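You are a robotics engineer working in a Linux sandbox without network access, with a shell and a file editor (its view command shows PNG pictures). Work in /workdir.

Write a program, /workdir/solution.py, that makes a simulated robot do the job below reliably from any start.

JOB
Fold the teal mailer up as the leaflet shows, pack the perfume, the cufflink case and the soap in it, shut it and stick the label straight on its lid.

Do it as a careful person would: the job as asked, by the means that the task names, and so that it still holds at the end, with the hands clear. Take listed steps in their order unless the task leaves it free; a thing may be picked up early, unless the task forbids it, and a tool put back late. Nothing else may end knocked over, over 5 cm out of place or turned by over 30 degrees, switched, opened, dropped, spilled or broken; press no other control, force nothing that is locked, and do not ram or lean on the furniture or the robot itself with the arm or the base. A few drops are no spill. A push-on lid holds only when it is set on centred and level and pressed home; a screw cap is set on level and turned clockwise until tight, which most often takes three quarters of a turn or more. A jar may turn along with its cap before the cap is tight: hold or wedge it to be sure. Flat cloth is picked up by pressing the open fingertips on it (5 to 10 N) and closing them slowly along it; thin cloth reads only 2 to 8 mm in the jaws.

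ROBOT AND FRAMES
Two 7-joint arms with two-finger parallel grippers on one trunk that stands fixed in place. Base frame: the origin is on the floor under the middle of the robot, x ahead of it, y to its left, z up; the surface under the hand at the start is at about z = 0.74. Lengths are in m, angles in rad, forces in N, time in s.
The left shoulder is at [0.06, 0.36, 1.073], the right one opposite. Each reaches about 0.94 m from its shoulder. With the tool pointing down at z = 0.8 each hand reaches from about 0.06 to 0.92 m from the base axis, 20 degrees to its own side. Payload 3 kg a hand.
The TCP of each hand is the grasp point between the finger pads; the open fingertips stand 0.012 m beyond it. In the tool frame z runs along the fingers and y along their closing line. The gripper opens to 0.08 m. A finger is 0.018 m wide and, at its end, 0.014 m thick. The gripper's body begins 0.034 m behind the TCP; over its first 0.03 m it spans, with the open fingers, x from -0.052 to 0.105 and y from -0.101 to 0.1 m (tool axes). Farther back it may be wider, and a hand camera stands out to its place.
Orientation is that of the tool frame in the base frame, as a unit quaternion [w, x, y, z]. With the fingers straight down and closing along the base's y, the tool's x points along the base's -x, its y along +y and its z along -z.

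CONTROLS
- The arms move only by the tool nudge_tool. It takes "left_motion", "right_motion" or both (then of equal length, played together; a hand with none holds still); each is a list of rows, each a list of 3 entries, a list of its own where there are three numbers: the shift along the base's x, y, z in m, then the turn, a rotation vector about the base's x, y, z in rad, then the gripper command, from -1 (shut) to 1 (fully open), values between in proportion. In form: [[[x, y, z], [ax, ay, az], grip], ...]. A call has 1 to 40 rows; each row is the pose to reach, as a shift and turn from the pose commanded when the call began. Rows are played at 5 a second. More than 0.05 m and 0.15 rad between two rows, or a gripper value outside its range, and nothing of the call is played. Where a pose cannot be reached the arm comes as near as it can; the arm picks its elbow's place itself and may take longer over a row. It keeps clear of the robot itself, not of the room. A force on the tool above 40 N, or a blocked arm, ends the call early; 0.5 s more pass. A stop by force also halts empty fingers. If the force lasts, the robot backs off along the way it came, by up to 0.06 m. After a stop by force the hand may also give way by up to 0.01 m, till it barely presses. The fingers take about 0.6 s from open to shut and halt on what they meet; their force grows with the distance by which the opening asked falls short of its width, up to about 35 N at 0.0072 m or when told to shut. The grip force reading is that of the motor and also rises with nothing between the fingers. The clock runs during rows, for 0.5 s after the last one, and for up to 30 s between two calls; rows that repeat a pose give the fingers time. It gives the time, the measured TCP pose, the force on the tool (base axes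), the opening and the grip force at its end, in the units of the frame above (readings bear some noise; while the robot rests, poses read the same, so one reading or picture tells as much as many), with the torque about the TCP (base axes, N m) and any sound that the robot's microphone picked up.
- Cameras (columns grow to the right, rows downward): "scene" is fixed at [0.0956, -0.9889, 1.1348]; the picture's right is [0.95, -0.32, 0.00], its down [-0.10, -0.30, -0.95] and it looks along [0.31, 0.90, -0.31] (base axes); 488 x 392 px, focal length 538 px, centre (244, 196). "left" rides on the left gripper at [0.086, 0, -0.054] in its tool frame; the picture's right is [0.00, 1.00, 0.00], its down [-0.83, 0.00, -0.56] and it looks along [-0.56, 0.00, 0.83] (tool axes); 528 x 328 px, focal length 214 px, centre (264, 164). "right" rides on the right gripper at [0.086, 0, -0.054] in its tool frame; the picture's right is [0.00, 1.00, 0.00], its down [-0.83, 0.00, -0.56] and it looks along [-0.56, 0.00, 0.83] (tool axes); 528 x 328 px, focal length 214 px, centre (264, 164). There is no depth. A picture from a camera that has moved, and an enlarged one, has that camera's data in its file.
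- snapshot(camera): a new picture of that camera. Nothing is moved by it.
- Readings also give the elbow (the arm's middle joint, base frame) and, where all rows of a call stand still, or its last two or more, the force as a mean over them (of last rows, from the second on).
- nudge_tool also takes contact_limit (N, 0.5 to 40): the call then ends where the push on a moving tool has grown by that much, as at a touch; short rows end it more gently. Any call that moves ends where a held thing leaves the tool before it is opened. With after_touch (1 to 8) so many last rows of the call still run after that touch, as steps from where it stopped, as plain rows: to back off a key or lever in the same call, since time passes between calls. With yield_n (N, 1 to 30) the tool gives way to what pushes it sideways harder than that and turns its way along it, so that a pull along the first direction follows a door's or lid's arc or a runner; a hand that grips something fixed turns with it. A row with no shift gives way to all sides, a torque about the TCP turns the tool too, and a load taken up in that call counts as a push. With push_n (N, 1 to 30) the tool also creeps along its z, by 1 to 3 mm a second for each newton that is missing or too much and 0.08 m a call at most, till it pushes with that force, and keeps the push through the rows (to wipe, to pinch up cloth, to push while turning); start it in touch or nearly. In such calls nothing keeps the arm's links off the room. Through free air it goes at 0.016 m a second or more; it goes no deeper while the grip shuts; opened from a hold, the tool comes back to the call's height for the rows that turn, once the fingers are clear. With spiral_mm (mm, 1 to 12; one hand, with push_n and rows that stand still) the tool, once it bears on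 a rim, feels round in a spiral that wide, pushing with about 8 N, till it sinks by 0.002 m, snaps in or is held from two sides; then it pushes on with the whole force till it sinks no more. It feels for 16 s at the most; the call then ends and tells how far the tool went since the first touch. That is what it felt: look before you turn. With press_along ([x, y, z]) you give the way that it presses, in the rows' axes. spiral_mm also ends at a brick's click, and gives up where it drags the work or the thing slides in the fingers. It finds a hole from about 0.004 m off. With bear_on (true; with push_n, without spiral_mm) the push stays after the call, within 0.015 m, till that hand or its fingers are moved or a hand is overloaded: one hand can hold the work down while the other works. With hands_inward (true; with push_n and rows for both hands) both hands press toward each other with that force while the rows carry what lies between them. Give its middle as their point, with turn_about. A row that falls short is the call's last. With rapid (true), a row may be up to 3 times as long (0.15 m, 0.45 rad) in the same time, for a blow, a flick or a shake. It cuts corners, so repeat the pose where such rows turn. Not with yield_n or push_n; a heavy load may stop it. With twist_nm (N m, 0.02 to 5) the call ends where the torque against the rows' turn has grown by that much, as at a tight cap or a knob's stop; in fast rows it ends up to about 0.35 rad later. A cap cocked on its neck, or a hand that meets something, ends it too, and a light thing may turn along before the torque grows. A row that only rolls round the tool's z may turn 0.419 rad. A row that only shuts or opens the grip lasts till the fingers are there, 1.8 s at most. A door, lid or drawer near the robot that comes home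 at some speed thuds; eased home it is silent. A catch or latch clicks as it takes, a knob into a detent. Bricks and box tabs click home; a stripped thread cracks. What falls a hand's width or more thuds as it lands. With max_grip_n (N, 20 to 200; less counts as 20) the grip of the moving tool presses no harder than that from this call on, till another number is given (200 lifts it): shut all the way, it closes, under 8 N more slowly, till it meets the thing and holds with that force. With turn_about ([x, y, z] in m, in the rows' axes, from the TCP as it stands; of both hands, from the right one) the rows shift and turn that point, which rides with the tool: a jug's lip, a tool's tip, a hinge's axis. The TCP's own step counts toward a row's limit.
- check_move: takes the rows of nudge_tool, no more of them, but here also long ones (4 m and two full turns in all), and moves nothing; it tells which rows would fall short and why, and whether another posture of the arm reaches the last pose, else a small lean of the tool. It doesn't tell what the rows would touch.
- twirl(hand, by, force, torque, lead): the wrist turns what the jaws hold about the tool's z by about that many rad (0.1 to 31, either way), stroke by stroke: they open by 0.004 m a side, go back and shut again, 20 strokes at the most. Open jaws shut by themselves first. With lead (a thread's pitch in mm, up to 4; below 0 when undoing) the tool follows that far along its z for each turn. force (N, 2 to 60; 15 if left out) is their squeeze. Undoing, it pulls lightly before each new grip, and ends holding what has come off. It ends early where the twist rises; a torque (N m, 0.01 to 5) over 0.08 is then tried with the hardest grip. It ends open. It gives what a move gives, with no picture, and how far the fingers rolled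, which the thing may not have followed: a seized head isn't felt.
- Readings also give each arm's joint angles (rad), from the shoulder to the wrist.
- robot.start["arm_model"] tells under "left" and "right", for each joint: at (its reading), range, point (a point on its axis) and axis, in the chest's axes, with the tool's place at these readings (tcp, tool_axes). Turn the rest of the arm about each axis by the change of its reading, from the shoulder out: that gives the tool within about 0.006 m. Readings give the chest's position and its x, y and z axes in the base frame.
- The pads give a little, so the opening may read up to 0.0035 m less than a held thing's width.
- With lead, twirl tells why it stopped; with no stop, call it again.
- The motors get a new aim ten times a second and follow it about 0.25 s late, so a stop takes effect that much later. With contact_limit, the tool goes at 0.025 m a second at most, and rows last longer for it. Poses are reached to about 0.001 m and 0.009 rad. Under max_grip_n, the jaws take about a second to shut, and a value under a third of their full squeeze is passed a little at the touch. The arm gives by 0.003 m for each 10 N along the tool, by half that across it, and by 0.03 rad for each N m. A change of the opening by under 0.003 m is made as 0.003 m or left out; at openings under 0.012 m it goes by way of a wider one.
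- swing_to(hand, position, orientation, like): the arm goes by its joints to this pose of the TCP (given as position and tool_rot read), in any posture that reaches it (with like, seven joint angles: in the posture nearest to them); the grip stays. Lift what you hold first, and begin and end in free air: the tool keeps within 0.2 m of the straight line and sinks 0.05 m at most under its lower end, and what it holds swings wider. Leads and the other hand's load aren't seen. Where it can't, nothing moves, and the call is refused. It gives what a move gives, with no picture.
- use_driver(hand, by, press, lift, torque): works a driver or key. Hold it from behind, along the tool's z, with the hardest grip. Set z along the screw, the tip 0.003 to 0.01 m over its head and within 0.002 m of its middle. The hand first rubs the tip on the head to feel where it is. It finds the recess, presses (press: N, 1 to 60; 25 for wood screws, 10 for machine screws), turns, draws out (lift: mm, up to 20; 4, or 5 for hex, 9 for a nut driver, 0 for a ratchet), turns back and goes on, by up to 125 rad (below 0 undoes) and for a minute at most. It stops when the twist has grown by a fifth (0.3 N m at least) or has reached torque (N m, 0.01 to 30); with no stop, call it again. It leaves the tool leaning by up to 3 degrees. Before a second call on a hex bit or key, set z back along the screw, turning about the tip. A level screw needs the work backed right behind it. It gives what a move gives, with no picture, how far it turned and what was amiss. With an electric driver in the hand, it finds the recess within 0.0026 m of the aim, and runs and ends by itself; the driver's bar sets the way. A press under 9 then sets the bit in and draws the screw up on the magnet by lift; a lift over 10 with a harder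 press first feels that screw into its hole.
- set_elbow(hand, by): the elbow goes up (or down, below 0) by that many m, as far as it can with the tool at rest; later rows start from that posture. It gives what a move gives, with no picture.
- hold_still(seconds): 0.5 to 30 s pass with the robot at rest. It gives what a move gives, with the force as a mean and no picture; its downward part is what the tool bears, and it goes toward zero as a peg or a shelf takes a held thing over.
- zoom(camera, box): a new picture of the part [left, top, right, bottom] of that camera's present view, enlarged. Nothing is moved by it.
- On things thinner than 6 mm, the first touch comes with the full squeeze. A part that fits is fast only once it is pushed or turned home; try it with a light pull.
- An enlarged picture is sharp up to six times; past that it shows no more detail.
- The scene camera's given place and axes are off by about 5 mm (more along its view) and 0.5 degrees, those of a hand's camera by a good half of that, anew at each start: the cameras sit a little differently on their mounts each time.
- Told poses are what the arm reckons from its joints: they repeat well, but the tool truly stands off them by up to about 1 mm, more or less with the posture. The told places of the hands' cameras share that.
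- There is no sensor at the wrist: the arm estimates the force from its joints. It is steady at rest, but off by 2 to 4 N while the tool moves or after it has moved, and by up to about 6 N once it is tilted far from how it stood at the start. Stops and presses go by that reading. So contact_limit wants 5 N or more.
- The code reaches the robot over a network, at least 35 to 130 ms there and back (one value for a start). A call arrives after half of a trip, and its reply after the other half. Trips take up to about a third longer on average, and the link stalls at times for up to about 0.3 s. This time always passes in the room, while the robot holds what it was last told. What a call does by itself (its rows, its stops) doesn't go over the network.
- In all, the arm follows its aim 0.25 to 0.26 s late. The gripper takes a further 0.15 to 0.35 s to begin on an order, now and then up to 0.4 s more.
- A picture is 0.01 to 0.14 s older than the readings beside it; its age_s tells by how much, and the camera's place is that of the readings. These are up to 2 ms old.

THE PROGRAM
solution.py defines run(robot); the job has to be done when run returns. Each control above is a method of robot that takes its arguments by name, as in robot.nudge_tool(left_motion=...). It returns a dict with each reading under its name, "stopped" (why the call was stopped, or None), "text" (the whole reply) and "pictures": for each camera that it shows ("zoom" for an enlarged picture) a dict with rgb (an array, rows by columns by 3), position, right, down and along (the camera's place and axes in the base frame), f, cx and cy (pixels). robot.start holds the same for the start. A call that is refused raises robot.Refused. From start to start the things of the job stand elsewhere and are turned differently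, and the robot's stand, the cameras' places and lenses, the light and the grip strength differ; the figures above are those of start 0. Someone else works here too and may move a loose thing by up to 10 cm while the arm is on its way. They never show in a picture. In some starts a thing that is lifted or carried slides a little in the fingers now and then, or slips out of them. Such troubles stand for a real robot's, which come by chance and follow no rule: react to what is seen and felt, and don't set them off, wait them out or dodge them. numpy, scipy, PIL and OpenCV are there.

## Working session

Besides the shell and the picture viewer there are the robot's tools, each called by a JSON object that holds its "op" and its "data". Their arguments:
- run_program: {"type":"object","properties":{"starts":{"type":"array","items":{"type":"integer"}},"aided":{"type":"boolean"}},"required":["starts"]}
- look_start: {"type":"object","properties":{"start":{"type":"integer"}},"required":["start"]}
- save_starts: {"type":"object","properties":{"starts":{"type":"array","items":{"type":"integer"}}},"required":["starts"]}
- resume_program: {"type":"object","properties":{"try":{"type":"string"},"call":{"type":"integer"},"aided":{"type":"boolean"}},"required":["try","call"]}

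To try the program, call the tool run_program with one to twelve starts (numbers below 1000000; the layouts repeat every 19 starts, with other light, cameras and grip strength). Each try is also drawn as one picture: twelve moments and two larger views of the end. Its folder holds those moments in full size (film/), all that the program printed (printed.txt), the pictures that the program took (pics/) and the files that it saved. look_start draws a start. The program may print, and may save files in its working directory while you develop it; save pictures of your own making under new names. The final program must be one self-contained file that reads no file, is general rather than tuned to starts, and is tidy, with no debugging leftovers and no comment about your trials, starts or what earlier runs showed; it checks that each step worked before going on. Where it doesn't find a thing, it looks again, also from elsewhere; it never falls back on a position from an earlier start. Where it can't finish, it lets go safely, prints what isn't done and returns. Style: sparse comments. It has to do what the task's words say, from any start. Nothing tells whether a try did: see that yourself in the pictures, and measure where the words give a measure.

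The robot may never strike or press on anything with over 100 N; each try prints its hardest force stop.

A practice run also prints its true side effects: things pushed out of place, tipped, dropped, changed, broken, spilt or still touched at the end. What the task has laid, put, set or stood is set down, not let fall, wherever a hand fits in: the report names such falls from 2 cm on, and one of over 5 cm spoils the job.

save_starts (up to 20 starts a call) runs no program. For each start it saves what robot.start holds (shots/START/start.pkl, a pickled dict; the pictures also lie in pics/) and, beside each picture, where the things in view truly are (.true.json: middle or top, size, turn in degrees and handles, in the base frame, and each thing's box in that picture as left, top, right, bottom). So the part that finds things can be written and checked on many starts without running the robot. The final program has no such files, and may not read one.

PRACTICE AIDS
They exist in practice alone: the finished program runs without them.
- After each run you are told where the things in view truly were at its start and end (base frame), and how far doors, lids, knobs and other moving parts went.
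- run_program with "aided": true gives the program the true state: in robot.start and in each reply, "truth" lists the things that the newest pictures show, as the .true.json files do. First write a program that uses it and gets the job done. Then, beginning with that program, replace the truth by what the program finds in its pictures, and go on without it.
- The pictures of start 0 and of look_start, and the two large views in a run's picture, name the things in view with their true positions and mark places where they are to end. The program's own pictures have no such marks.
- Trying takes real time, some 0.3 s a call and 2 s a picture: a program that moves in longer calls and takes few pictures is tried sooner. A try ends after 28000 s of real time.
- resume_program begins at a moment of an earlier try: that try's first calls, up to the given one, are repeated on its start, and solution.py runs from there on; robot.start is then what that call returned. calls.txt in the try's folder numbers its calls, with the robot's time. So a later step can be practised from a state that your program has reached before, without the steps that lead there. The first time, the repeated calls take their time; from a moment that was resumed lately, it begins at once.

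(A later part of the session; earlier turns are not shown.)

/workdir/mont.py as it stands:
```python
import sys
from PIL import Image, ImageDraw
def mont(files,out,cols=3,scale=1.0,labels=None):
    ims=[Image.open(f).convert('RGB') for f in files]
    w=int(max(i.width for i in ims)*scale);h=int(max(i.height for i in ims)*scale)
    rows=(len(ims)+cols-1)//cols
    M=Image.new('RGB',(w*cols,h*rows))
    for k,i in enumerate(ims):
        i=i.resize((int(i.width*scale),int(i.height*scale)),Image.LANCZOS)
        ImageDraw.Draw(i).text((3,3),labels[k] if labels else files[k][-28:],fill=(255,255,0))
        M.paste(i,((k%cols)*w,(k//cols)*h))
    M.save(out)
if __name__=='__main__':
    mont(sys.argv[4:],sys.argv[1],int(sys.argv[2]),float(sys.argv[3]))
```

{"op": "run_program", "data": {"starts": [6], "aided": true}}

```text
start 6: the program ran to its end; ended at 1 s after 9 calls; force stops 0; side effects: none; picture: runs/002_start6/film.png
truly, at the start (base frame, m): teal mailer middle [0.433, -0.085, 0.741], turned -94.0 degrees; perfume middle [0.56, 0.192, 0.751], turned -163.0 degrees; teal mailer inside top [0.437, -0.085, 0.743], turned -94.0 degrees; cufflink case middle [0.374, 0.243, 0.75], turned 105.0 degrees; soap middle [0.468, 0.248, 0.749], turned 98.0 degrees; label middle [0.567, -0.399, 0.815], turned -77.0 degrees; teal mailer left inner wall middle [0.446, 0.104, 0.741], turned to 0.0 degrees (shut 90.0, open 0.0); teal mailer left wall top middle [0.443, 0.071, 0.741], turned to 0.0 degrees (shut 90.0, open 0.0); teal mailer left back ear middle [0.528, 0.023, 0.741], turned to 0.0 degrees (shut 90.0, open 0.0); teal mailer left outer wall middle [0.441, 0.037, 0.741], turned to -0.0 degrees (shut 90.0, open 0.0); leaflet middle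 [0.808, 0.16, 0.873], turned -77.0 degrees; teal mailer right back ear middle [0.513, -0.204, 0.741], turned to 0.0 degrees (shut 90.0, open 0.0); teal mailer right outer wall middle [0.425, -0.206, 0.741], turned to -0.0 degrees (shut 90.0, open 0.0); teal mailer right wall top middle [0.422, -0.24, 0.741], turned to 0.0 degrees (shut 90.0, open 0.0); teal mailer left lid wing middle [0.618, 0.005, 0.741], turned to 0.0 degrees (shut 90.0, open 0.0); teal mailer right inner wall middle [0.42, -0.273, 0.741], turned to 0.0 degrees (shut 90.0, open 0.0)
truly, at the end (base frame, m): teal mailer middle [0.433, -0.085, 0.741], turned -94.0 degrees; perfume middle [0.56, 0.192, 0.751], turned -163.0 degrees; teal mailer inside top [0.437, -0.085, 0.743], turned -94.0 degrees; cufflink case middle [0.374, 0.243, 0.75], turned 105.0 degrees; soap middle [0.468, 0.248, 0.749], turned 98.0 degrees; label middle [0.567, -0.399, 0.815], turned -77.0 degrees; teal mailer left inner wall middle [0.446, 0.104, 0.741], turned to 0.0 degrees (shut 90.0, open 0.0); teal mailer left wall top middle [0.443, 0.071, 0.741], turned to 0.0 degrees (shut 90.0, open 0.0); teal mailer left back ear middle [0.528, 0.023, 0.741], turned to 0.0 degrees (shut 90.0, open 0.0); teal mailer left outer wall middle [0.441, 0.037, 0.741], turned to -0.0 degrees (shut 90.0, open 0.0); leaflet middle [0.808, 0.16, 0.873], turned -77.0 degrees; teal mailer right back ear middle [0.513, -0.204, 0.741], turned to 0.0 degrees (shut 90.0, open 0.0); teal mailer right outer wall middle [0.425, -0.206, 0.741], turned to -0.0 degrees (shut 90.0, open 0.0); teal mailer right wall top middle [0.422, -0.24, 0.741], turned to 0.0 degrees (shut 90.0, open 0.0); teal mailer left lid wing middle [0.618, 0.005, 0.741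], turned to 0.0 degrees (shut 90.0, open 0.0); teal mailer right inner wall middle [0.42, -0.273, 0.741], turned to 0.0 degrees (shut 90.0, open 0.0)
truly, parts that move: teal mailer left inner wall turns from 90 (shut) to 0 (open) degrees: 0 at the start, 0 to 0 on the way, 0 at the end; teal mailer left wall top turns from 90 (shut) to 0 (open) degrees: 0 at the start, 0 to 0 on the way, 0 at the end; teal mailer left back ear turns from 90 (shut) to 0 (open) degrees: 0 at the start, 0 to 0 on the way, 0 at the end; teal mailer left outer wall turns from 90 (shut) to 0 (open) degrees: -0 at the start, -0 to -0 on the way, -0 at the end; teal mailer right back ear turns from 90 (shut) to 0 (open) degrees: 0 at the start, 0 to 0 on the way, 0 at the end; teal mailer right outer wall turns from 90 (shut) to 0 (open) degrees: -0 at the start, -0 to -0 on the way, -0 at the end; teal mailer right wall top turns from 90 (shut) to 0 (open) degrees: 0 at the start, 0 to 0 on the way, 0 at the end; teal mailer left lid wing turns from 90 (shut) to 0 (open) degrees: 0 at the start, 0 to 0 on the way, 0 at the end
 [0.437, -0.085, 0.743], "size": [0.137, 0.091], "yaw": -94.0}, {"name": "cufflink case", "centre": [0.374, 0.243, 0.75], "size": [0.05, 0.04, 0.02], "yaw": 105.0, "tilt": 0, "foot_top_z": [0.74, 0.76]}, {"name": "soap", "centre": [0.468, 0.248, 0.749], "size": [0.052, 0.036, 0.018], "yaw": 98.0, "tilt": 0, "foot_top_z": [0.74, 0.758]}, {"name": "label", "centre": [0.567, -0.399, 0.815], "size": [0.056, 0.084, 0.0], "yaw": -77.0, "tilt": 0, "foot_top_z": [0.814, 0.816]}, {"name": "teal mailer left inner wall", "centre": [0.446, 0.104, 0.741], "handles": [[0.447, 0.126, 0.741]], "moves": "turns", "axis": [1.0, -0.07, 0.0], "pivot": [0.444, 0.074, 0.741], "now": 0.0,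 "shut_open": [90.0, 0.0]}, {"name": "teal mailer left wall top", "centre": [0.443, 0.071, 0.741], "moves": "turns", "axis": [1.0, -0.07, 0.0], "pivot": [0.443, 0.067, 0.741], "now": 0.0, "shut_open": [90.0, 0.0]}, {"name": "teal mailer left back ear", "centre": [0.528, 0.023, 0.741], "handles": [[0.526, 0.044, 0.741]], "moves": "turns", "axis": [1.0, -0.07, 0.0], "pivot": [0.529, -0.003, 0.741], "now": 0.0, "shut_open": [90.0, 0.0]}, {"name": "teal mailer left outer wall", "centre": [0.441, 0.037, 0.741], "moves": "turns", "axis": [1.0, -0.07, 0.0], "pivot": [0.439, 0.006, 0.741], "now": -0.0, "shut_open": [90.0, 0.0]}, {"name": "leaflet", "centre": [0.808, 0.16, 0.873], "size": [0.42, 0.193, 0.265], "yaw": -77.0, "tilt": 0, "foot_top_z": [0.74, 1.005]}, {"name": "teal mailer right back ear", "centre": [0.513, -0.204, 0.741], "handles": [[0.508, -0.224, 0.741]], "moves": "turns", "axis": [-1.0, 0.07, 0.0], "pivot": [0.517, -0.178, 0.741], "now": 0.0, "shut_open": [90.0, 0.0]}, {"name": "teal mailer right outer wall", "centre": [0.425, -0.206, 0.741], "moves": "turns", "axis": [-1.0, 0.07, 0.0], "pivot": [0.427, -0.175, 0.741], "now": -0.0, "shut_open": [90.0, 0.0]}, {"name": "teal mailer right wall top", "centre": [0.422, -0.24, 0.741], "moves": "turns", "axis": [-1.0, 0.07, 0.0], "pivot": [0.423, -0.236, 0.741], "now": 0.0, "shut_open": [90.0, 0.0]}, {"name": "teal mailer left lid wing", "centre": [0.618, 0.005, 0.741], "handles": [[0.631, 0.026, 0.741]], "moves": "turns", "axis": [1.0, -0.07, 0.0], "pivot": [0.614, -0.017, 0.741], "now": 0.0, "shut_open": [90.0, 0.0]}, {"name": "teal mailer right inner wall", "centre": [0.42, -0.273, 0.741], "handles": [[0.419, -0.295, 0.741]], "moves": "turns", "axis": [-1.0, 0.07, 0.0], "pivot": [0.422, -0.243, 0.741], "now": 0.0, "shut_open":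 [90.0, 0.0]}]
```

```bash
cd /workdir; ls runs runs/002_start6 runs/002_start6/*/; cat runs/002_start6/calls.txt; cat runs/002_start6/pics/001*.json; python3 -c "
from PIL import Image;import glob
for f in sorted(glob.glob('runs/002_start6/pics/*.png')): print(f,Image.open(f).size)"
```

```text
runs:
002_start6

runs/002_start6:
calls.txt
film
film.png
pics
printed.txt
solution.py

runs/002_start6/film/:
00_0s.png
01_0s.png
02_0s.png
03_0s.png
04_0s.png
05_0s.png
06_1s.png
07_1s.png
08_1s.png
09_1s.png
10_1s.png
11_1s.png

runs/002_start6/pics/:
000_left.json
000_left.png
000_right.json
000_right.png
000_scene.json
000_scene.png
001_zoom.json
001_zoom.png
002_zoom.json
002_zoom.png
003_zoom.json
003_zoom.png
004_zoom.json
004_zoom.png
005_zoom.json
005_zoom.png
006_zoom.json
006_zoom.png
007_zoom.json
007_zoom.png
008_zoom.json
008_zoom.png
009_zoom.json
009_zoom.png
1 0.1 s zoom
2 0.2 s zoom
3 0.3 s zoom
4 0.4 s zoom
5 0.5 s zoom
6 0.6 s zoom
7 0.7 s zoom
8 0.8 s zoom
9 0.9 s zoom
{"position": [0.2179, -0.9138, 1.1482], "right": [0.9521, -0.3059, 0.0], "down": [-0.092, -0.2863, -0.9537], "along": [0.2918, 0.908, -0.3008], "f": 1314.0, "cx": -14.6, "cy": 308.2, "age_s": 0.031}runs/002_start6/pics/000_left.png (528, 328)
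runs/002_start6/pics/000_right.png (528, 328)
runs/002_start6/pics/000_scene.png (488, 392)
runs/002_start6/pics/001_zoom.png (488, 392)
runs/002_start6/pics/002_zoom.png (488, 392)
runs/002_start6/pics/003_zoom.png (488, 392)
runs/002_start6/pics/004_zoom.png (488, 392)
runs/002_start6/pics/005_zoom.png (488, 392)
runs/002_start6/pics/006_zoom.png (488, 392)
runs/002_start6/pics/007_zoom.png (488, 392)
runs/002_start6/pics/008_zoom.png (488, 392)
runs/002_start6/pics/009_zoom.png (488, 392)
```

```bash
cd /workdir; python3 mont.py /tmp/m.png 3 1 runs/002_start6/pics/00?_zoom.png
```

```text
(no output)
```

View /tmp/m.png

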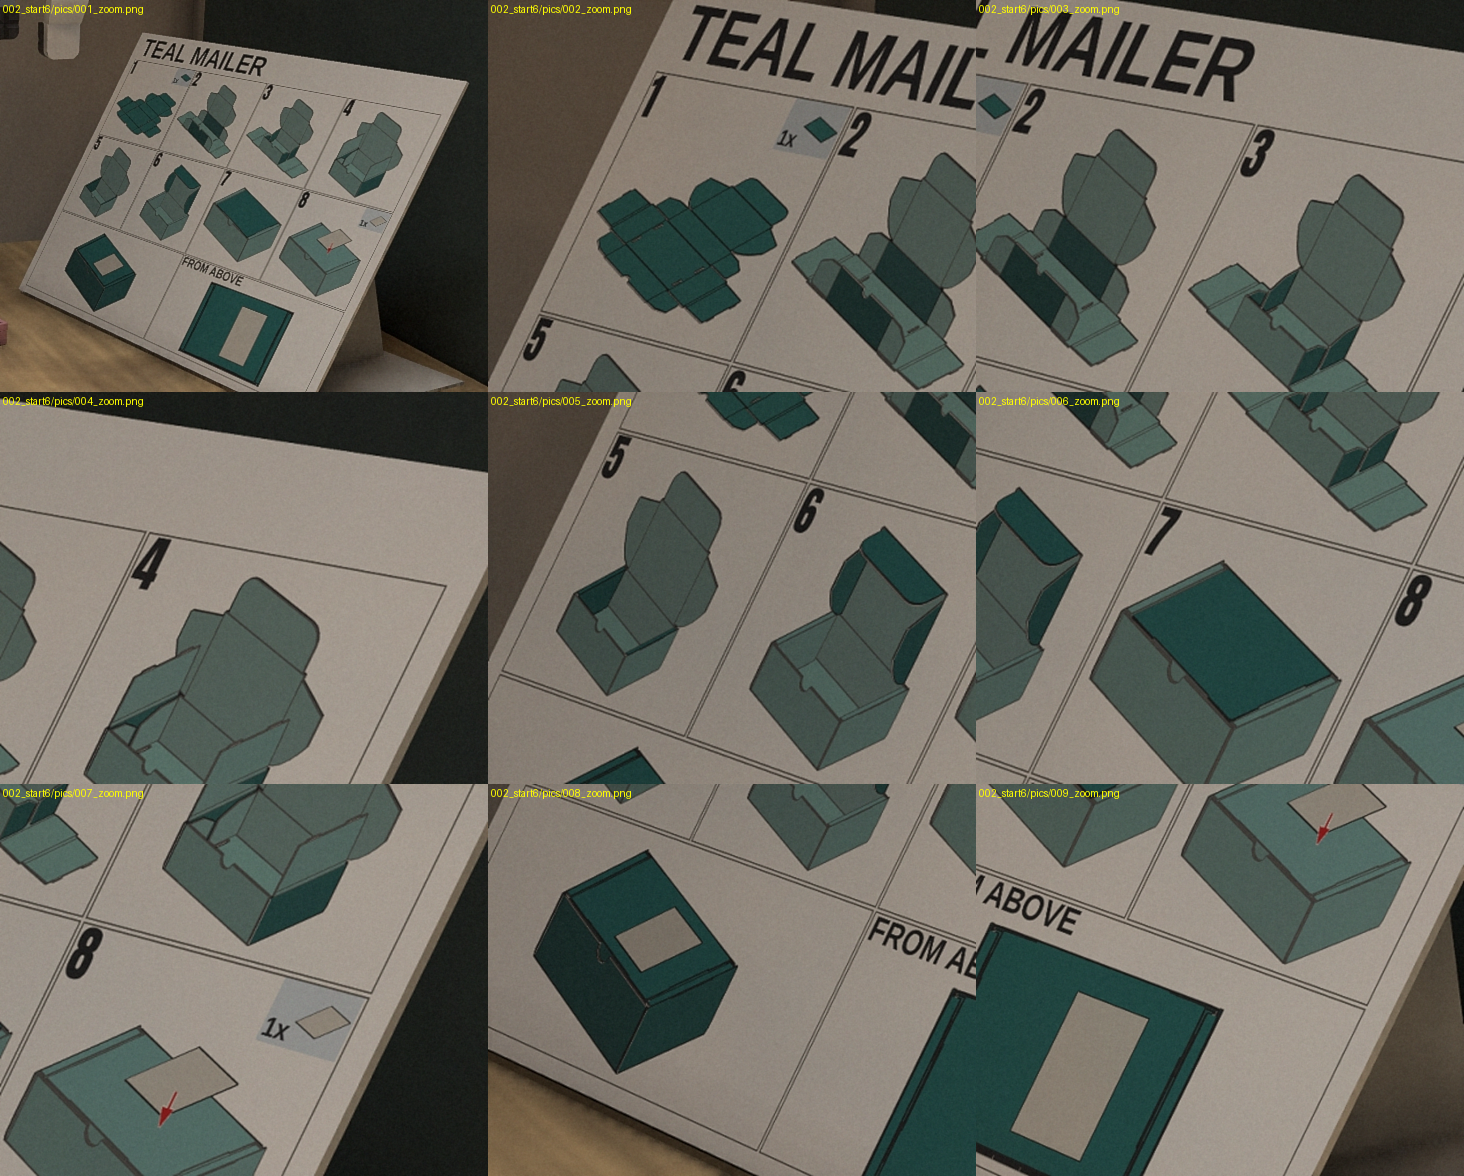

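```bash
cd /workdir; cat > geo.py <<'E'
import json,numpy as np,collections
D=collections.defaultdict(lambda:collections.defaultdict(list))
for s in range(19):
    T={}
    for c in ['scene','left','right']:
        for t in json.load(open(f'shots/{s}/pics/000_{c}.true.json'))['things']: T[t['name']]=t
    m=T['teal mailer'];a=np.radians(m['yaw']);R=np.array([[np.cos(a),-np.sin(a),0],[np.sin(a),np.cos(a),0],[0,0,1]]);c=np.array(m['centre'])
    for n,t in T.items():
        if 'moves' in t:
            D[n]['c'].append((np.array(t['centre'])-c)@R);D[n]['p'].append((np.array(t['pivot'])-c)@R);D[n]['a'].append(np.array(t['axis'])@R/1000)
            D[n]['so'].append(np.array(t['shut_open'])/1000)
            if 'handles' in t: D[n]['h'].append((np.array(t['handles'][0])-c)@R)
for n in sorted(D):
    print(n[12:],len(D[n]['c']),{k:np.round(np.mean(v,0)*1000,1).tolist() for k,v in D[n].items()})
E
python3 geo.py
cat > solution.py <<'E'
import json, numpy as np
from scipy.spatial.transform import Rotation as Rot
def run(robot):
    st=robot.start
    print(robot.swing_to(hand='right',position=[0.35,-0.65,1.05],orientation=[0,0,1,0])['text'])
    robot.swing_to(hand='left',position=[0.35,0.65,1.05],orientation=[0,0,1,0])
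    p=robot.snapshot(camera='scene')['pictures']['scene']
    def pr(X):
        d=np.array(X)-p['position'];return np.array([d@p['right'],d@p['down']])/(d@p['along'])*p['f']+[p['cx'],p['cy']]
    def zm(X,r):
        u=pr(X); robot.zoom(camera='scene',box=[int(u[0]-r*1.245),int(u[1]-r),int(u[0]+r*1.245),int(u[1]+r)])
    c=np.array([0.422,0.006,0.743]);a=np.radians(-109);R=np.array([[np.cos(a),-np.sin(a),0],[np.sin(a),np.cos(a),0],[0,0,1]])
    zm(c+R@[0,0.07,0],110)
    for x in (-.15,0,.15):
        for y in (-.06,0.06,0.16,0.26):
            zm(c+R@[x*(1 if y<.1 else .6),y,0],40)
    zm([0.47,-0.445,0.815],35)
E
```

```text
back wall 13 {'c': [-0.2, 89.7, 0.0], 'p': [-0.2, 59.0, 0.0], 'a': [1.0, 0.0, 0.0], 'so': [90.0, 0.0]}
front wall 8 {'c': [0.3, -88.9, 0.0], 'p': [0.1, -58.9, 0.0], 'a': [-1.0, -0.0, 0.0], 'so': [90.0, 0.0]}
left back ear 10 {'c': [-113.7, 88.2, 0.0], 'p': [-87.7, 90.1, 0.0], 'a': [-0.0, 1.0, 0.0], 'so': [90.0, 0.0], 'h': [-134.5, 84.1, 0.0]}
left front ear 8 {'c': [-113.6, -88.1, 0.0], 'p': [-87.4, -90.2, 0.0], 'a': [-0.0, 1.0, 0.0], 'so': [90.0, 0.0], 'h': [-134.2, -84.4, 0.0]}
left inner wall 9 {'c': [-188.7, 0.1, 0.0], 'p': [-158.6, 0.0, 0.0], 'a': [-0.0, 1.0, 0.0], 'so': [90.0, 0.0], 'h': [-211.0, 0.1, 0.0]}
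left lid wing 13 {'c': [-102.2, 178.3, 0.0], 'p': [-79.7, 175.9, 0.0], 'a': [-0.0, 1.0, 0.0], 'so': [90.0, 0.0], 'h': [-123.6, 190.3, 0.0]}
left outer wall 6 {'c': [-121.6, 0.2, 0.0], 'p': [-90.8, 0.0, 0.0], 'a': [0.0, 1.0, 0.0], 'so': [90.0, 0.0]}
left wall top 8 {'c': [-155.6, -0.1, 0.0], 'p': [-151.9, 0.1, 0.0], 'a': [-0.0, 1.0, 0.0], 'so': [90.0, 0.0]}
lid 13 {'c': [-0.4, 177.5, 0.0], 'p': [-0.4, 120.1, 0.0], 'a': [1.0, 0.0, 0.0], 'so': [90.0, 0.0]}
right back ear 15 {'c': [113.4, 88.3, 0.0], 'p': [87.3, 90.2, 0.0], 'a': [-0.0, -1.0, 0.0], 'so': [90.0, 0.0], 'h': [134.2, 84.3, 0.0]}
right front ear 6 {'c': [113.6, -88.0, 0.0], 'p': [87.2, -90.3, 0.0], 'a': [-0.0, -1.0, 0.0], 'so': [90.0, 0.0], 'h': [134.5, -84.1, 0.0]}
right inner wall 11 {'c': [188.4, -0.2, 0.0], 'p': [158.3, -0.1, 0.0], 'a': [-0.0, -1.0, 0.0], 'so': [90.0, 0.0], 'h': [210.5, -0.0, 0.0]}
right lid wing 13 {'c': [101.8, 178.4, 0.0], 'p': [79.4, 175.9, 0.0], 'a': [-0.0, -1.0, 0.0], 'so': [90.0, 0.0], 'h': [123.3, 190.7, 0.0]}
right outer wall 13 {'c': [121.4, -0.2, 0.0], 'p': [90.7, -0.2, 0.0], 'a': [-0.0, -1.0, 0.0], 'so': [90.0, 0.0]}
right wall top 11 {'c': [155.1, -0.3, 0.0], 'p': [151.7, -0.0, 0.0], 'a': [-0.0, -1.0, 0.0], 'so': [90.0, 0.0]}
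tuck flap 12 {'c': [-0.4, 261.5, 0.0], 'p': [-0.2, 234.5, 0.0], 'a': [1.0, -0.0, 0.0], 'so': [90.0, 0.0], 'h': [-0.2, 280.7, 0.0]}
```

{"op": "run_program", "data": {"starts": [11], "aided": true}}

```text
start 11: the program ran to its end; ended at 6 s after 17 calls; force stops 0; side effects: none; picture: runs/003_start11/film.png
truly, at the start (base frame, m): teal mailer middle [0.422, 0.006, 0.741], turned -109.0 degrees; perfume middle [0.517, 0.285, 0.751], turned 5.0 degrees; teal mailer inside top [0.426, 0.005, 0.743], turned -109.0 degrees; cufflink case middle [0.402, 0.272, 0.75], turned 68.0 degrees; soap middle [0.607, 0.198, 0.749], turned 39.0 degrees; label middle [0.443, -0.446, 0.815], turned -89.0 degrees; teal mailer left inner wall middle [0.485, 0.184, 0.741], turned to 0.0 degrees (shut 90.0, open 0.0); teal mailer left wall top middle [0.474, 0.153, 0.741], turned to 0.0 degrees (shut 90.0, open 0.0); teal mailer left front ear middle [0.377, 0.143, 0.741], turned to -0.0 degrees (shut 90.0, open 0.0); teal mailer right lid wing middle [0.557, -0.149, 0.741], turned to 0.0 degrees (shut 90.0, open 0.0); teal mailer left outer wall middle [0.463, 0.121, 0.741], turned to -0.0 degrees (shut 90.0, open 0.0); teal mailer right back ear middle [0.468, -0.13, 0.741], turned to 0.0 degrees (shut 90.0, open 0.0); label feeder middle [0.484, -0.445, 0.777], turned -89.0 degrees; teal mailer tuck flap middle [0.669, -0.08, 0.741], turned to -0.0 degrees (shut 90.0, open 0.0); teal mailer lid middle [0.59, -0.052, 0.741], turned to -0.0 degrees (shut 90.0, open 0.0); teal mailer left back ear middle [0.543, 0.084, 0.741], turned to 0.0 degrees (shut 90.0, open 0.0)
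truly, at the end (base frame, m): teal mailer middle [0.422, 0.006, 0.741], turned -109.0 degrees; perfume middle [0.517, 0.285, 0.751], turned 5.0 degrees; teal mailer inside top [0.426, 0.005, 0.743], turned -109.0 degrees; cufflink case middle [0.402, 0.272, 0.75], turned 68.0 degrees; soap middle [0.607, 0.198, 0.749], turned 39.0 degrees; label middle [0.443, -0.446, 0.815], turned -89.0 degrees; label feeder middle [0.484, -0.445, 0.777], turned -89.0 degrees
truly, parts that move: teal mailer left inner wall turns from 90 (shut) to 0 (open) degrees: 0 at the start, 0 to 0 on the way, 0 at the end; teal mailer left wall top turns from 90 (shut) to 0 (open) degrees: 0 at the start, 0 to 0 on the way, 0 at the end; teal mailer left front ear turns from 90 (shut) to 0 (open) degrees: -0 at the start, -0 to -0 on the way, -0 at the end; teal mailer right lid wing turns from 90 (shut) to 0 (open) degrees: 0 at the start, 0 to 0 on the way, 0 at the end; teal mailer left outer wall turns from 90 (shut) to 0 (open) degrees: -0 at the start, -0 to -0 on the way, -0 at the end; teal mailer right back ear turns from 90 (shut) to 0 (open) degrees: 0 at the start, 0 to 0 on the way, 0 at the end; teal mailer tuck flap turns from 90 (shut) to 0 (open) degrees: -0 at the start, -0 to -0 on the way, -0 at the end; teal mailer lid turns from 90 (shut) to 0 (open) degrees: -0 at the start, -0 to -0 on the way, -0 at the end
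time_s: 1.9
left_position: [0.4337, 0.2965, 1.0105]
left_tool_rot: [-0.001, 0.0, 1.0, 0.0]
left_wrist_force: [0.6, -0.9, -1.9]
left_ft_torque: [0.12, 0.22, 0.09]
left_width: 0.0799
left_grasp_force: 0.1
left_joint angles: [0.086, -0.44, 0.084, 2.688, 0.047, 0.895, 0.131]
left_elbow: [-0.0011, 0.358, 1.3939]
right_position: [0.3494, -0.6505, 1.0495]
right_tool_rot: [0.001, -0.001, 1.0, 0.0]
right_wrist_force: [1.4, -1.2, -0.9]
right_ft_torque: [0.13, -0.04, 0.03]
right_width: 0.0799
right_grasp_force: 0.0
right_joint angles: [-0.138, -0.483, -0.616, 2.531, -0.316, 1.035, -0.536]
right_elbow: [-0.033, -0.3951, 1.384]
chest position: [0.0, -0.0001, 1.0732]
chest axes: [[1.0, -0.0004, -0.0001], [0.0004, 1.0, 0.0], [0.0001, 0.0, 1.0]]
```

```bash
cd /workdir; ls runs/003_start11/pics/*.png; cat > rect.py <<'E'
import json,glob,numpy as np,cv2
c=np.array([0.422,0.006,0.743]);a=np.radians(-109);R=np.array([[np.cos(a),-np.sin(a),0],[np.sin(a),np.cos(a),0],[0,0,1]])
S=3.2
xs=np.arange(-235,235,1/S);ys=np.arange(310,-135,-1/S)
X,Y=np.meshgrid(xs,ys);P=np.stack([X,Y,0*X],-1)/1000@R.T+c
acc=np.zeros(X.shape+(3,));W=np.zeros(X.shape)
for k,f in enumerate(sorted(glob.glob('runs/003_start11/pics/*zoom.png'))[:-1]):
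    p=json.load(open(f[:-3]+'json'));im=cv2.imread(f)
    d=P-p['position'];z=d@p['along'];u=(d@p['right']/z*p['f']+p['cx']).astype('f4');v=(d@p['down']/z*p['f']+p['cy']).astype('f4')
    w=((u>1)&(u<im.shape[1]-2)&(v>1)&(v<im.shape[0]-2))*(1e-9 if k==0 else 1/(1+np.hypot(u-244,v-196)/30)**6)
    acc+=cv2.remap(im,u-.5,v-.5,cv2.INTER_CUBIC)*w[...,None];W+=w
o=np.clip(acc/np.maximum(W,1e-20)[...,None]*1.3,0,255).astype('u1')
for x in range(-220,221,20):
    u=int((x+235)*S);cv2.line(o,(u,0),(u,8),(0,0,255));cv2.putText(o,str(x),(u-14,22),0,.4,(0,0,255))
for y in range(-120,301,20):
    v=int((310-y)*S);cv2.line(o,(0,v),(8,v),(0,0,255));cv2.putText(o,str(y),(10,v+4),0,.4,(0,0,255))
    for x in range(-220,221,20): cv2.circle(o,(int((x+235)*S),v),1,(0,0,255),-1)
cv2.imwrite('/tmp/m.png',o)
E
python3 rect.py
```

```text
runs/003_start11/pics/000_left.png
runs/003_start11/pics/000_right.png
runs/003_start11/pics/000_scene.png
runs/003_start11/pics/003_scene.png
runs/003_start11/pics/004_zoom.png
runs/003_start11/pics/005_zoom.png
runs/003_start11/pics/006_zoom.png
runs/003_start11/pics/007_zoom.png
runs/003_start11/pics/008_zoom.png
runs/003_start11/pics/009_zoom.png
runs/003_start11/pics/010_zoom.png
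runs/003_start11/pics/011_zoom.png
runs/003_start11/pics/012_zoom.png
runs/003_start11/pics/013_zoom.png
runs/003_start11/pics/014_zoom.png
runs/003_start11/pics/015_zoom.png
runs/003_start11/pics/016_zoom.png
runs/003_start11/pics/017_zoom.png
```

View /tmp/m.png

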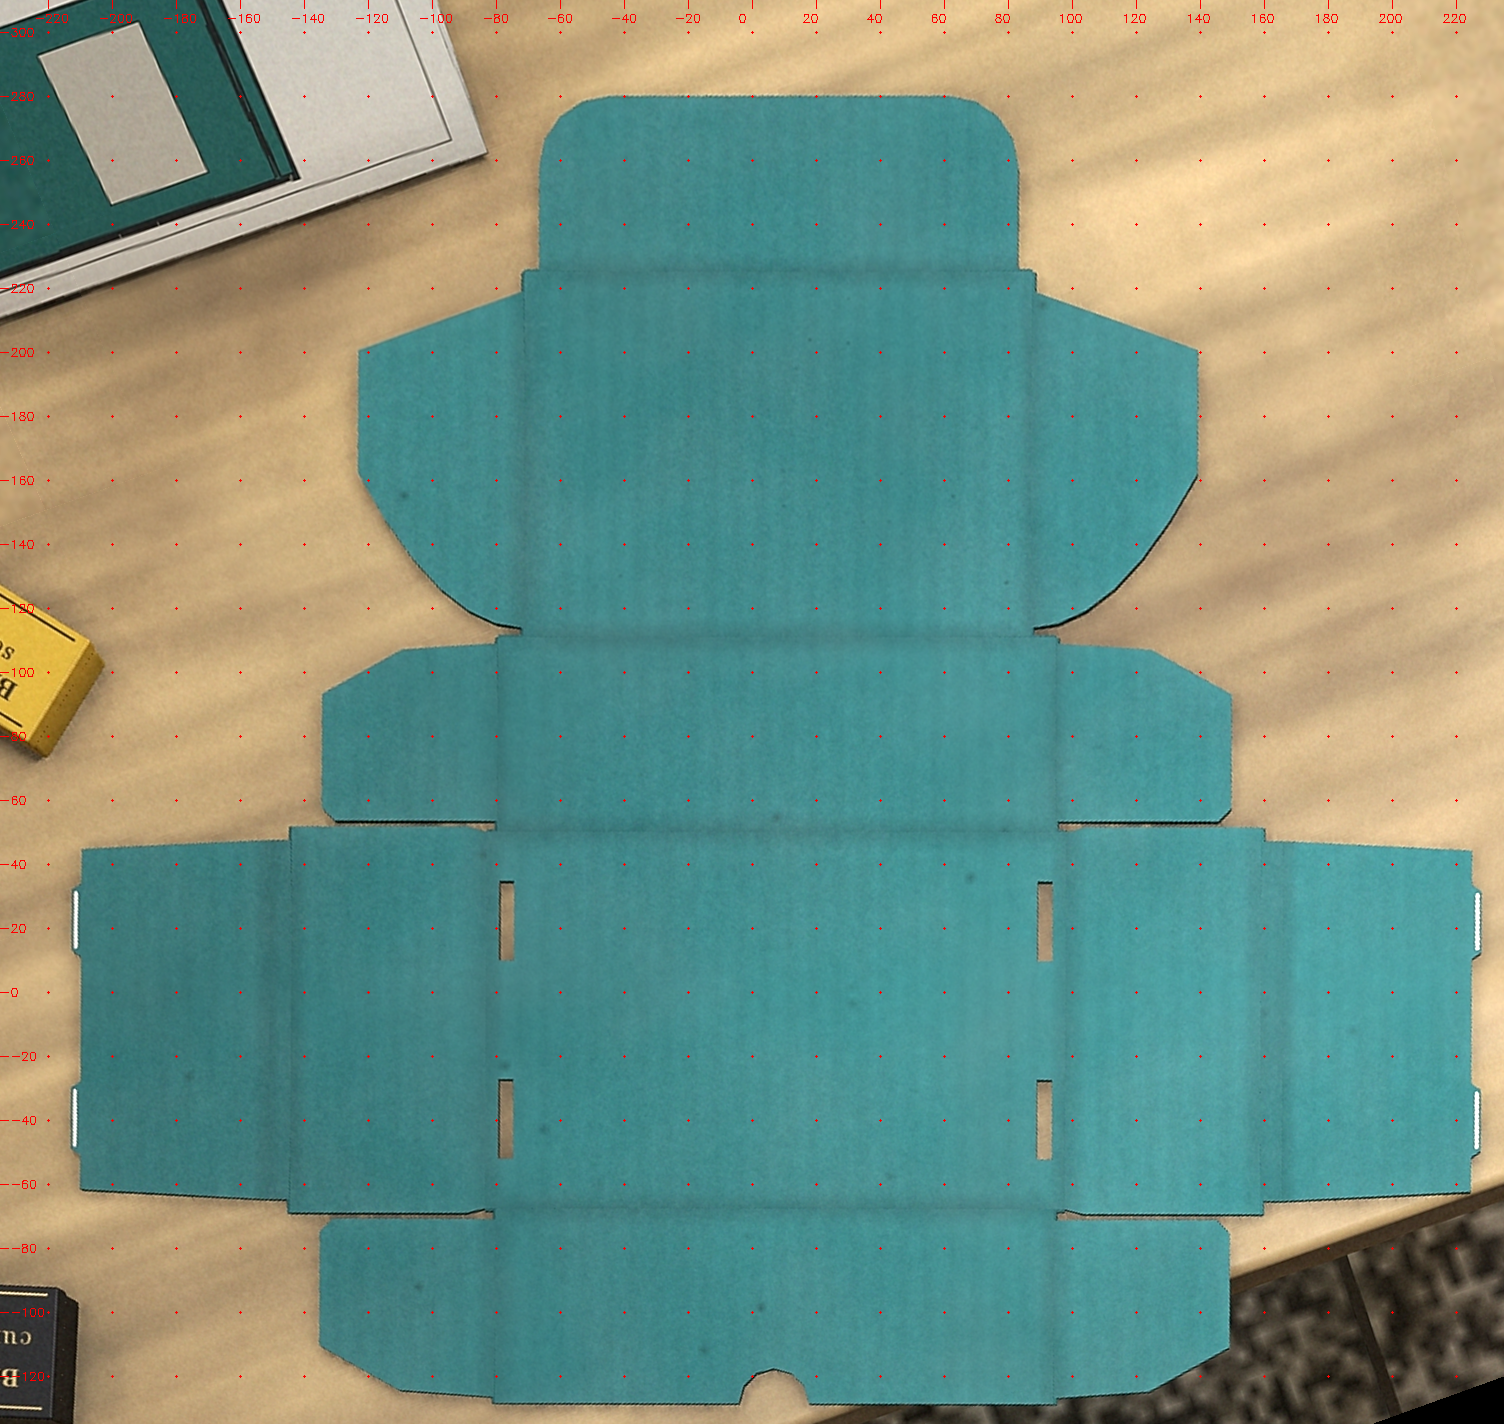

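```bash
cd /workdir; cat > solution.py <<'E'
import json, numpy as np, time
from scipy.spatial.transform import Rotation as Rot
def q(R):
    x=Rot.from_matrix(R).as_quat();return [x[3],x[0],x[1],x[2]]
def run(robot):
    st=robot.start
    p=st['pictures']['scene']
    def pr(X):
        d=np.array(X)-p['position'];return np.array([d@p['right'],d@p['down']])/(d@p['along'])*p['f']+[p['cx'],p['cy']]
    def zm(X,r):
        u=pr(X); robot.zoom(camera='scene',box=[int(u[0]-r*1.245),int(u[1]-r),int(u[0]+r*1.245),int(u[1]+r)])
    zm([0.567,-0.399,0.80],55)
    P=p['position']+0.6*p['along']
    z=np.array(p['down'])
    for x in (-np.array(p['right']),np.array(p['along'])):
        R=np.stack([x,np.cross(z,x),z],1)
        r=robot.swing_to(hand='right',position=list(P),orientation=q(R))
        print(r['right_position'],r['right_tool_rot'])
        zm(P-0.08*z,130); zm(P-0.015*z,33)
    t=time.time()
    r=robot.nudge_tool(right_motion=[[[0,0,0],[0,0,0],-1]])
    print(time.time()-t,r.keys(),r['pictures'].keys(),r['text'][-200:],len(r.get('truth',[])))
    zm(P-0.015*z,33);zm(P,16)
    r=robot.nudge_tool(right_motion=[[[0,0,0],[0,0,0],-.5]])
    zm(P-0.015*z,33)
    robot.zoom(camera='right',box=[200,210,328,290])
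E
```

```text
(no output)
```

{"op": "run_program", "data": {"starts": [6], "aided": true}}

```text
start 6: the program crashed; ended at 2 s after 3 calls; force stops 0; side effects: none; picture: runs/004_start6/film.png
truly, at the start (base frame, m): teal mailer middle [0.433, -0.085, 0.741], turned -94.0 degrees; perfume middle [0.56, 0.192, 0.751], turned -163.0 degrees; teal mailer inside top [0.437, -0.085, 0.743], turned -94.0 degrees; cufflink case middle [0.374, 0.243, 0.75], turned 105.0 degrees; soap middle [0.468, 0.248, 0.749], turned 98.0 degrees; label middle [0.567, -0.399, 0.815], turned -77.0 degrees; teal mailer left inner wall middle [0.446, 0.104, 0.741], turned to 0.0 degrees (shut 90.0, open 0.0); teal mailer left wall top middle [0.443, 0.071, 0.741], turned to 0.0 degrees (shut 90.0, open 0.0); teal mailer left back ear middle [0.528, 0.023, 0.741], turned to 0.0 degrees (shut 90.0, open 0.0); teal mailer left outer wall middle [0.441, 0.037, 0.741], turned to -0.0 degrees (shut 90.0, open 0.0); leaflet middle [0.808, 0.16, 0.873], turned -77.0 degrees; teal mailer right back ear middle [0.513, -0.204, 0.741], turned to 0.0 degrees (shut 90.0, open 0.0); teal mailer right outer wall middle [0.425, -0.206, 0.741], turned to -0.0 degrees (shut 90.0, open 0.0); teal mailer right wall top middle [0.422, -0.24, 0.741], turned to 0.0 degrees (shut 90.0, open 0.0); teal mailer left lid wing middle [0.618, 0.005, 0.741], turned to 0.0 degrees (shut 90.0, open 0.0); teal mailer right inner wall middle [0.42, -0.273, 0.741], turned to 0.0 degrees (shut 90.0, open 0.0)
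truly, at the end (base frame, m): teal mailer middle [0.433, -0.085, 0.741], turned -94.0 degrees; perfume middle [0.56, 0.192, 0.751], turned -163.0 degrees; teal mailer inside top [0.437, -0.085, 0.743], turned -94.0 degrees; cufflink case middle [0.374, 0.243, 0.75], turned 105.0 degrees; soap middle [0.468, 0.248, 0.749], turned 98.0 degrees; label middle [0.567, -0.399, 0.815], turned -77.0 degrees; teal mailer right inner wall middle [0.42, -0.273, 0.741], turned to 0.0 degrees (shut 90.0, open 0.0); teal mailer right wall top middle [0.422, -0.24, 0.741], turned to 0.0 degrees (shut 90.0, open 0.0); teal mailer right outer wall middle [0.425, -0.206, 0.741], turned to -0.0 degrees (shut 90.0, open 0.0); teal mailer left inner wall middle [0.446, 0.104, 0.741], turned to 0.0 degrees (shut 90.0, open 0.0); label feeder middle [0.606, -0.389, 0.777], turned -77.0 degrees; teal mailer right front ear middle [0.337, -0.192, 0.741], turned to -0.0 degrees (shut 90.0, open 0.0); teal mailer left wall top middle [0.443, 0.071, 0.741], turned to 0.0 degrees (shut 90.0, open 0.0); teal mailer right back ear middle [0.513, -0.204, 0.741], turned to 0.0 degrees (shut 90.0, open 0.0); teal mailer left back ear middle [0.528, 0.023, 0.741], turned to 0.0 degrees (shut 90.0, open 0.0); teal mailer left outer wall middle [0.441, 0.037, 0.741], turned to -0.0 degrees (shut 90.0, open 0.0)
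truly, parts that move: teal mailer left inner wall turns from 90 (shut) to 0 (open) degrees: 0 at the start, 0 to 0 on the way, 0 at the end; teal mailer left wall top turns from 90 (shut) to 0 (open) degrees: 0 at the start, 0 to 0 on the way, 0 at the end; teal mailer left back ear turns from 90 (shut) to 0 (open) degrees: 0 at the start, 0 to 0 on the way, 0 at the end; teal mailer left outer wall turns from 90 (shut) to 0 (open) degrees: -0 at the start, -0 to -0 on the way, -0 at the end; teal mailer right back ear turns from 90 (shut) to 0 (open) degrees: 0 at the start, 0 to 0 on the way, 0 at the end; teal mailer right outer wall turns from 90 (shut) to 0 (open) degrees: -0 at the start, -0 to -0 on the way, -0 at the end; teal mailer right wall top turns from 90 (shut) to 0 (open) degrees: 0 at the start, 0 to 0 on the way, 0 at the end; teal mailer left lid wing turns from 90 (shut) to 0 (open) degrees: 0 at the start, 0 to 0 on the way, 0 at the end
[0.3931, -0.3692, 0.9679] [-0.022, 0.153, 0.976, -0.15]
Traceback (most recent call last):
  File "solution.py", line 19, in run
    zm(P-0.08*z,130); zm(P-0.015*z,33)
    ~~^^^^^^^^^^^^^^
  File "solution.py", line 11, in zm
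    u=pr(X); robot.zoom(camera='scene',box=[int(u[0]-r*1.245),int(u[1]-r),int(u[0]+r*1.245),int(u[1]+r)])
             ~~~~~~~~~~^^^^^^^^^^^^^^^^^^^^^^^^^^^^^^^^^^^^^^^^^^^^^^^^^^^^^^^^^^^^^^^^^^^^^^^^^^^^^^^^^^
Refused: -5 is not a number from 0 to 392
```

```bash
cd /workdir; python3 mont.py /tmp/m.png 3 1 runs/004_start6/pics/0*_zoom.png
```

```text
(no output)
```

View /tmp/m.png

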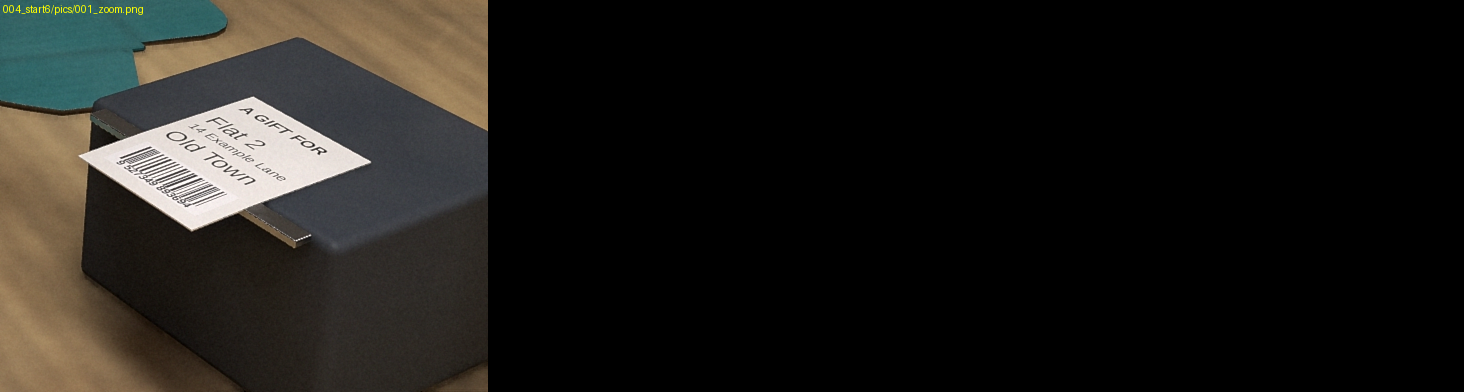

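```bash
cd /workdir; sed -i 's/zm(P-0.08\*z,130)/zm(P-0.08*z,120)/; s/^    zm(\[0.567.*//' solution.py
```

```text
(no output)
```

{"op": "run_program", "data": {"starts": [6], "aided": true}}

```text
start 6: the program ran to its end; ended at 7 s after 12 calls; force stops 0; side effects: none; picture: runs/005_start6/film.png
truly, at the start (base frame, m): teal mailer middle [0.433, -0.085, 0.741], turned -94.0 degrees; perfume middle [0.56, 0.192, 0.751], turned -163.0 degrees; teal mailer inside top [0.437, -0.085, 0.743], turned -94.0 degrees; cufflink case middle [0.374, 0.243, 0.75], turned 105.0 degrees; soap middle [0.468, 0.248, 0.749], turned 98.0 degrees; label middle [0.567, -0.399, 0.815], turned -77.0 degrees; teal mailer left inner wall middle [0.446, 0.104, 0.741], turned to 0.0 degrees (shut 90.0, open 0.0); teal mailer left wall top middle [0.443, 0.071, 0.741], turned to 0.0 degrees (shut 90.0, open 0.0); teal mailer left back ear middle [0.528, 0.023, 0.741], turned to 0.0 degrees (shut 90.0, open 0.0); teal mailer left outer wall middle [0.441, 0.037, 0.741], turned to -0.0 degrees (shut 90.0, open 0.0); leaflet middle [0.808, 0.16, 0.873], turned -77.0 degrees; teal mailer right back ear middle [0.513, -0.204, 0.741], turned to 0.0 degrees (shut 90.0, open 0.0); teal mailer right outer wall middle [0.425, -0.206, 0.741], turned to -0.0 degrees (shut 90.0, open 0.0); teal mailer right wall top middle [0.422, -0.24, 0.741], turned to 0.0 degrees (shut 90.0, open 0.0); teal mailer left lid wing middle [0.618, 0.005, 0.741], turned to 0.0 degrees (shut 90.0, open 0.0); teal mailer right inner wall middle [0.42, -0.273, 0.741], turned to 0.0 degrees (shut 90.0, open 0.0)
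truly, at the end (base frame, m): teal mailer middle [0.433, -0.085, 0.741], turned -94.0 degrees; perfume middle [0.56, 0.192, 0.751], turned -163.0 degrees; teal mailer inside top [0.437, -0.085, 0.743], turned -94.0 degrees; cufflink case middle [0.374, 0.243, 0.75], turned 105.0 degrees; soap middle [0.468, 0.248, 0.749], turned 98.0 degrees; label middle [0.567, -0.399, 0.815], turned -77.0 degrees; teal mailer right inner wall middle [0.42, -0.273, 0.741], turned to 0.0 degrees (shut 90.0, open 0.0); teal mailer right wall top middle [0.422, -0.24, 0.741], turned to 0.0 degrees (shut 90.0, open 0.0); teal mailer right outer wall middle [0.425, -0.206, 0.741], turned to -0.0 degrees (shut 90.0, open 0.0); teal mailer left inner wall middle [0.446, 0.104, 0.741], turned to 0.0 degrees (shut 90.0, open 0.0); label feeder middle [0.606, -0.389, 0.777], turned -77.0 degrees; teal mailer right front ear middle [0.337, -0.192, 0.741], turned to -0.0 degrees (shut 90.0, open 0.0); teal mailer left wall top middle [0.443, 0.071, 0.741], turned to 0.0 degrees (shut 90.0, open 0.0); teal mailer right back ear middle [0.513, -0.204, 0.741], turned to 0.0 degrees (shut 90.0, open 0.0); teal mailer left back ear middle [0.528, 0.023, 0.741], turned to 0.0 degrees (shut 90.0, open 0.0); teal mailer left outer wall middle [0.441, 0.037, 0.741], turned to -0.0 degrees (shut 90.0, open 0.0)
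truly, parts that move: teal mailer left inner wall turns from 90 (shut) to 0 (open) degrees: 0 at the start, 0 to 0 on the way, 0 at the end; teal mailer left wall top turns from 90 (shut) to 0 (open) degrees: 0 at the start, 0 to 0 on the way, 0 at the end; teal mailer left back ear turns from 90 (shut) to 0 (open) degrees: 0 at the start, 0 to 0 on the way, 0 at the end; teal mailer left outer wall turns from 90 (shut) to 0 (open) degrees: -0 at the start, -0 to -0 on the way, -0 at the end; teal mailer right back ear turns from 90 (shut) to 0 (open) degrees: 0 at the start, 0 to 0 on the way, 0 at the end; teal mailer right outer wall turns from 90 (shut) to 0 (open) degrees: -0 at the start, -0 to -0 on the way, -0 at the end; teal mailer right wall top turns from 90 (shut) to 0 (open) degrees: 0 at the start, 0 to 0 on the way, 0 at the end; teal mailer left lid wing turns from 90 (shut) to 0 (open) degrees: 0 at the start, 0 to 0 on the way, 0 at the end
[0.3924, -0.3692, 0.9678] [-0.024, 0.154, 0.976, -0.15]
[0.3924, -0.3683, 0.9678] [0.089, 0.8, 0.581, -0.124]
1.0897176265716553 dict_keys(['stopped', 'text', 'time_s', 'left_position', 'left_tool_rot', 'left_wrist_force', 'left_mean force', 'left_ft_torque', 'left_width', 'left_grasp_force', 'left_joint angles', 'left_elbow', 'right_position', 'right_tool_rot', 'right_wrist_force', 'right_mean force', 'right_ft_torque', 'right_width', 'right_grasp_force', 'right_joint angles', 'right_elbow', "right joints allow a turn about the tool's z of", 'chest position', 'chest axes', 'truth', 'pictures']) dict_keys([]) ht_elbow: [-0.01, -0.158, 1.3198]
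right joints allow a turn about the tool's z of: [0.873, -5.934]
chest position: [0.0, -0.0002, 1.073]
chest axes: [[1.0, 0.0, 0.0], [0.0, 1.0, 0.0], [0.0, 0.0, 1.0]] 16
```

```bash
cd /workdir; python3 mont.py /tmp/m.png 3 1 runs/005_start6/pics/0*_zoom.png; for f in runs/005_start6/pics/0*_zoom.json; do grep -o '"f.*' $f; done
```

```text
"f": 878.9, "cx": 244.8, "cy": 313.5, "age_s": 0.035}
"f": 3166.2, "cx": 246.9, "cy": 278.3, "age_s": 0.045}
"f": 878.9, "cx": 244.8, "cy": 313.5, "age_s": 0.032}
"f": 3166.2, "cx": 246.9, "cy": 278.3, "age_s": 0.029}
"f": 3166.2, "cx": 246.9, "cy": 278.3, "age_s": 0.023}
"f": 6596.7, "cx": 250.1, "cy": 196.0, "age_s": 0.034}
"f": 3166.2, "cx": 246.9, "cy": 278.3, "age_s": 0.037}
"f": 875.9, "cx": 264.0, "cy": -188.6, "age_s": 0.045}
```

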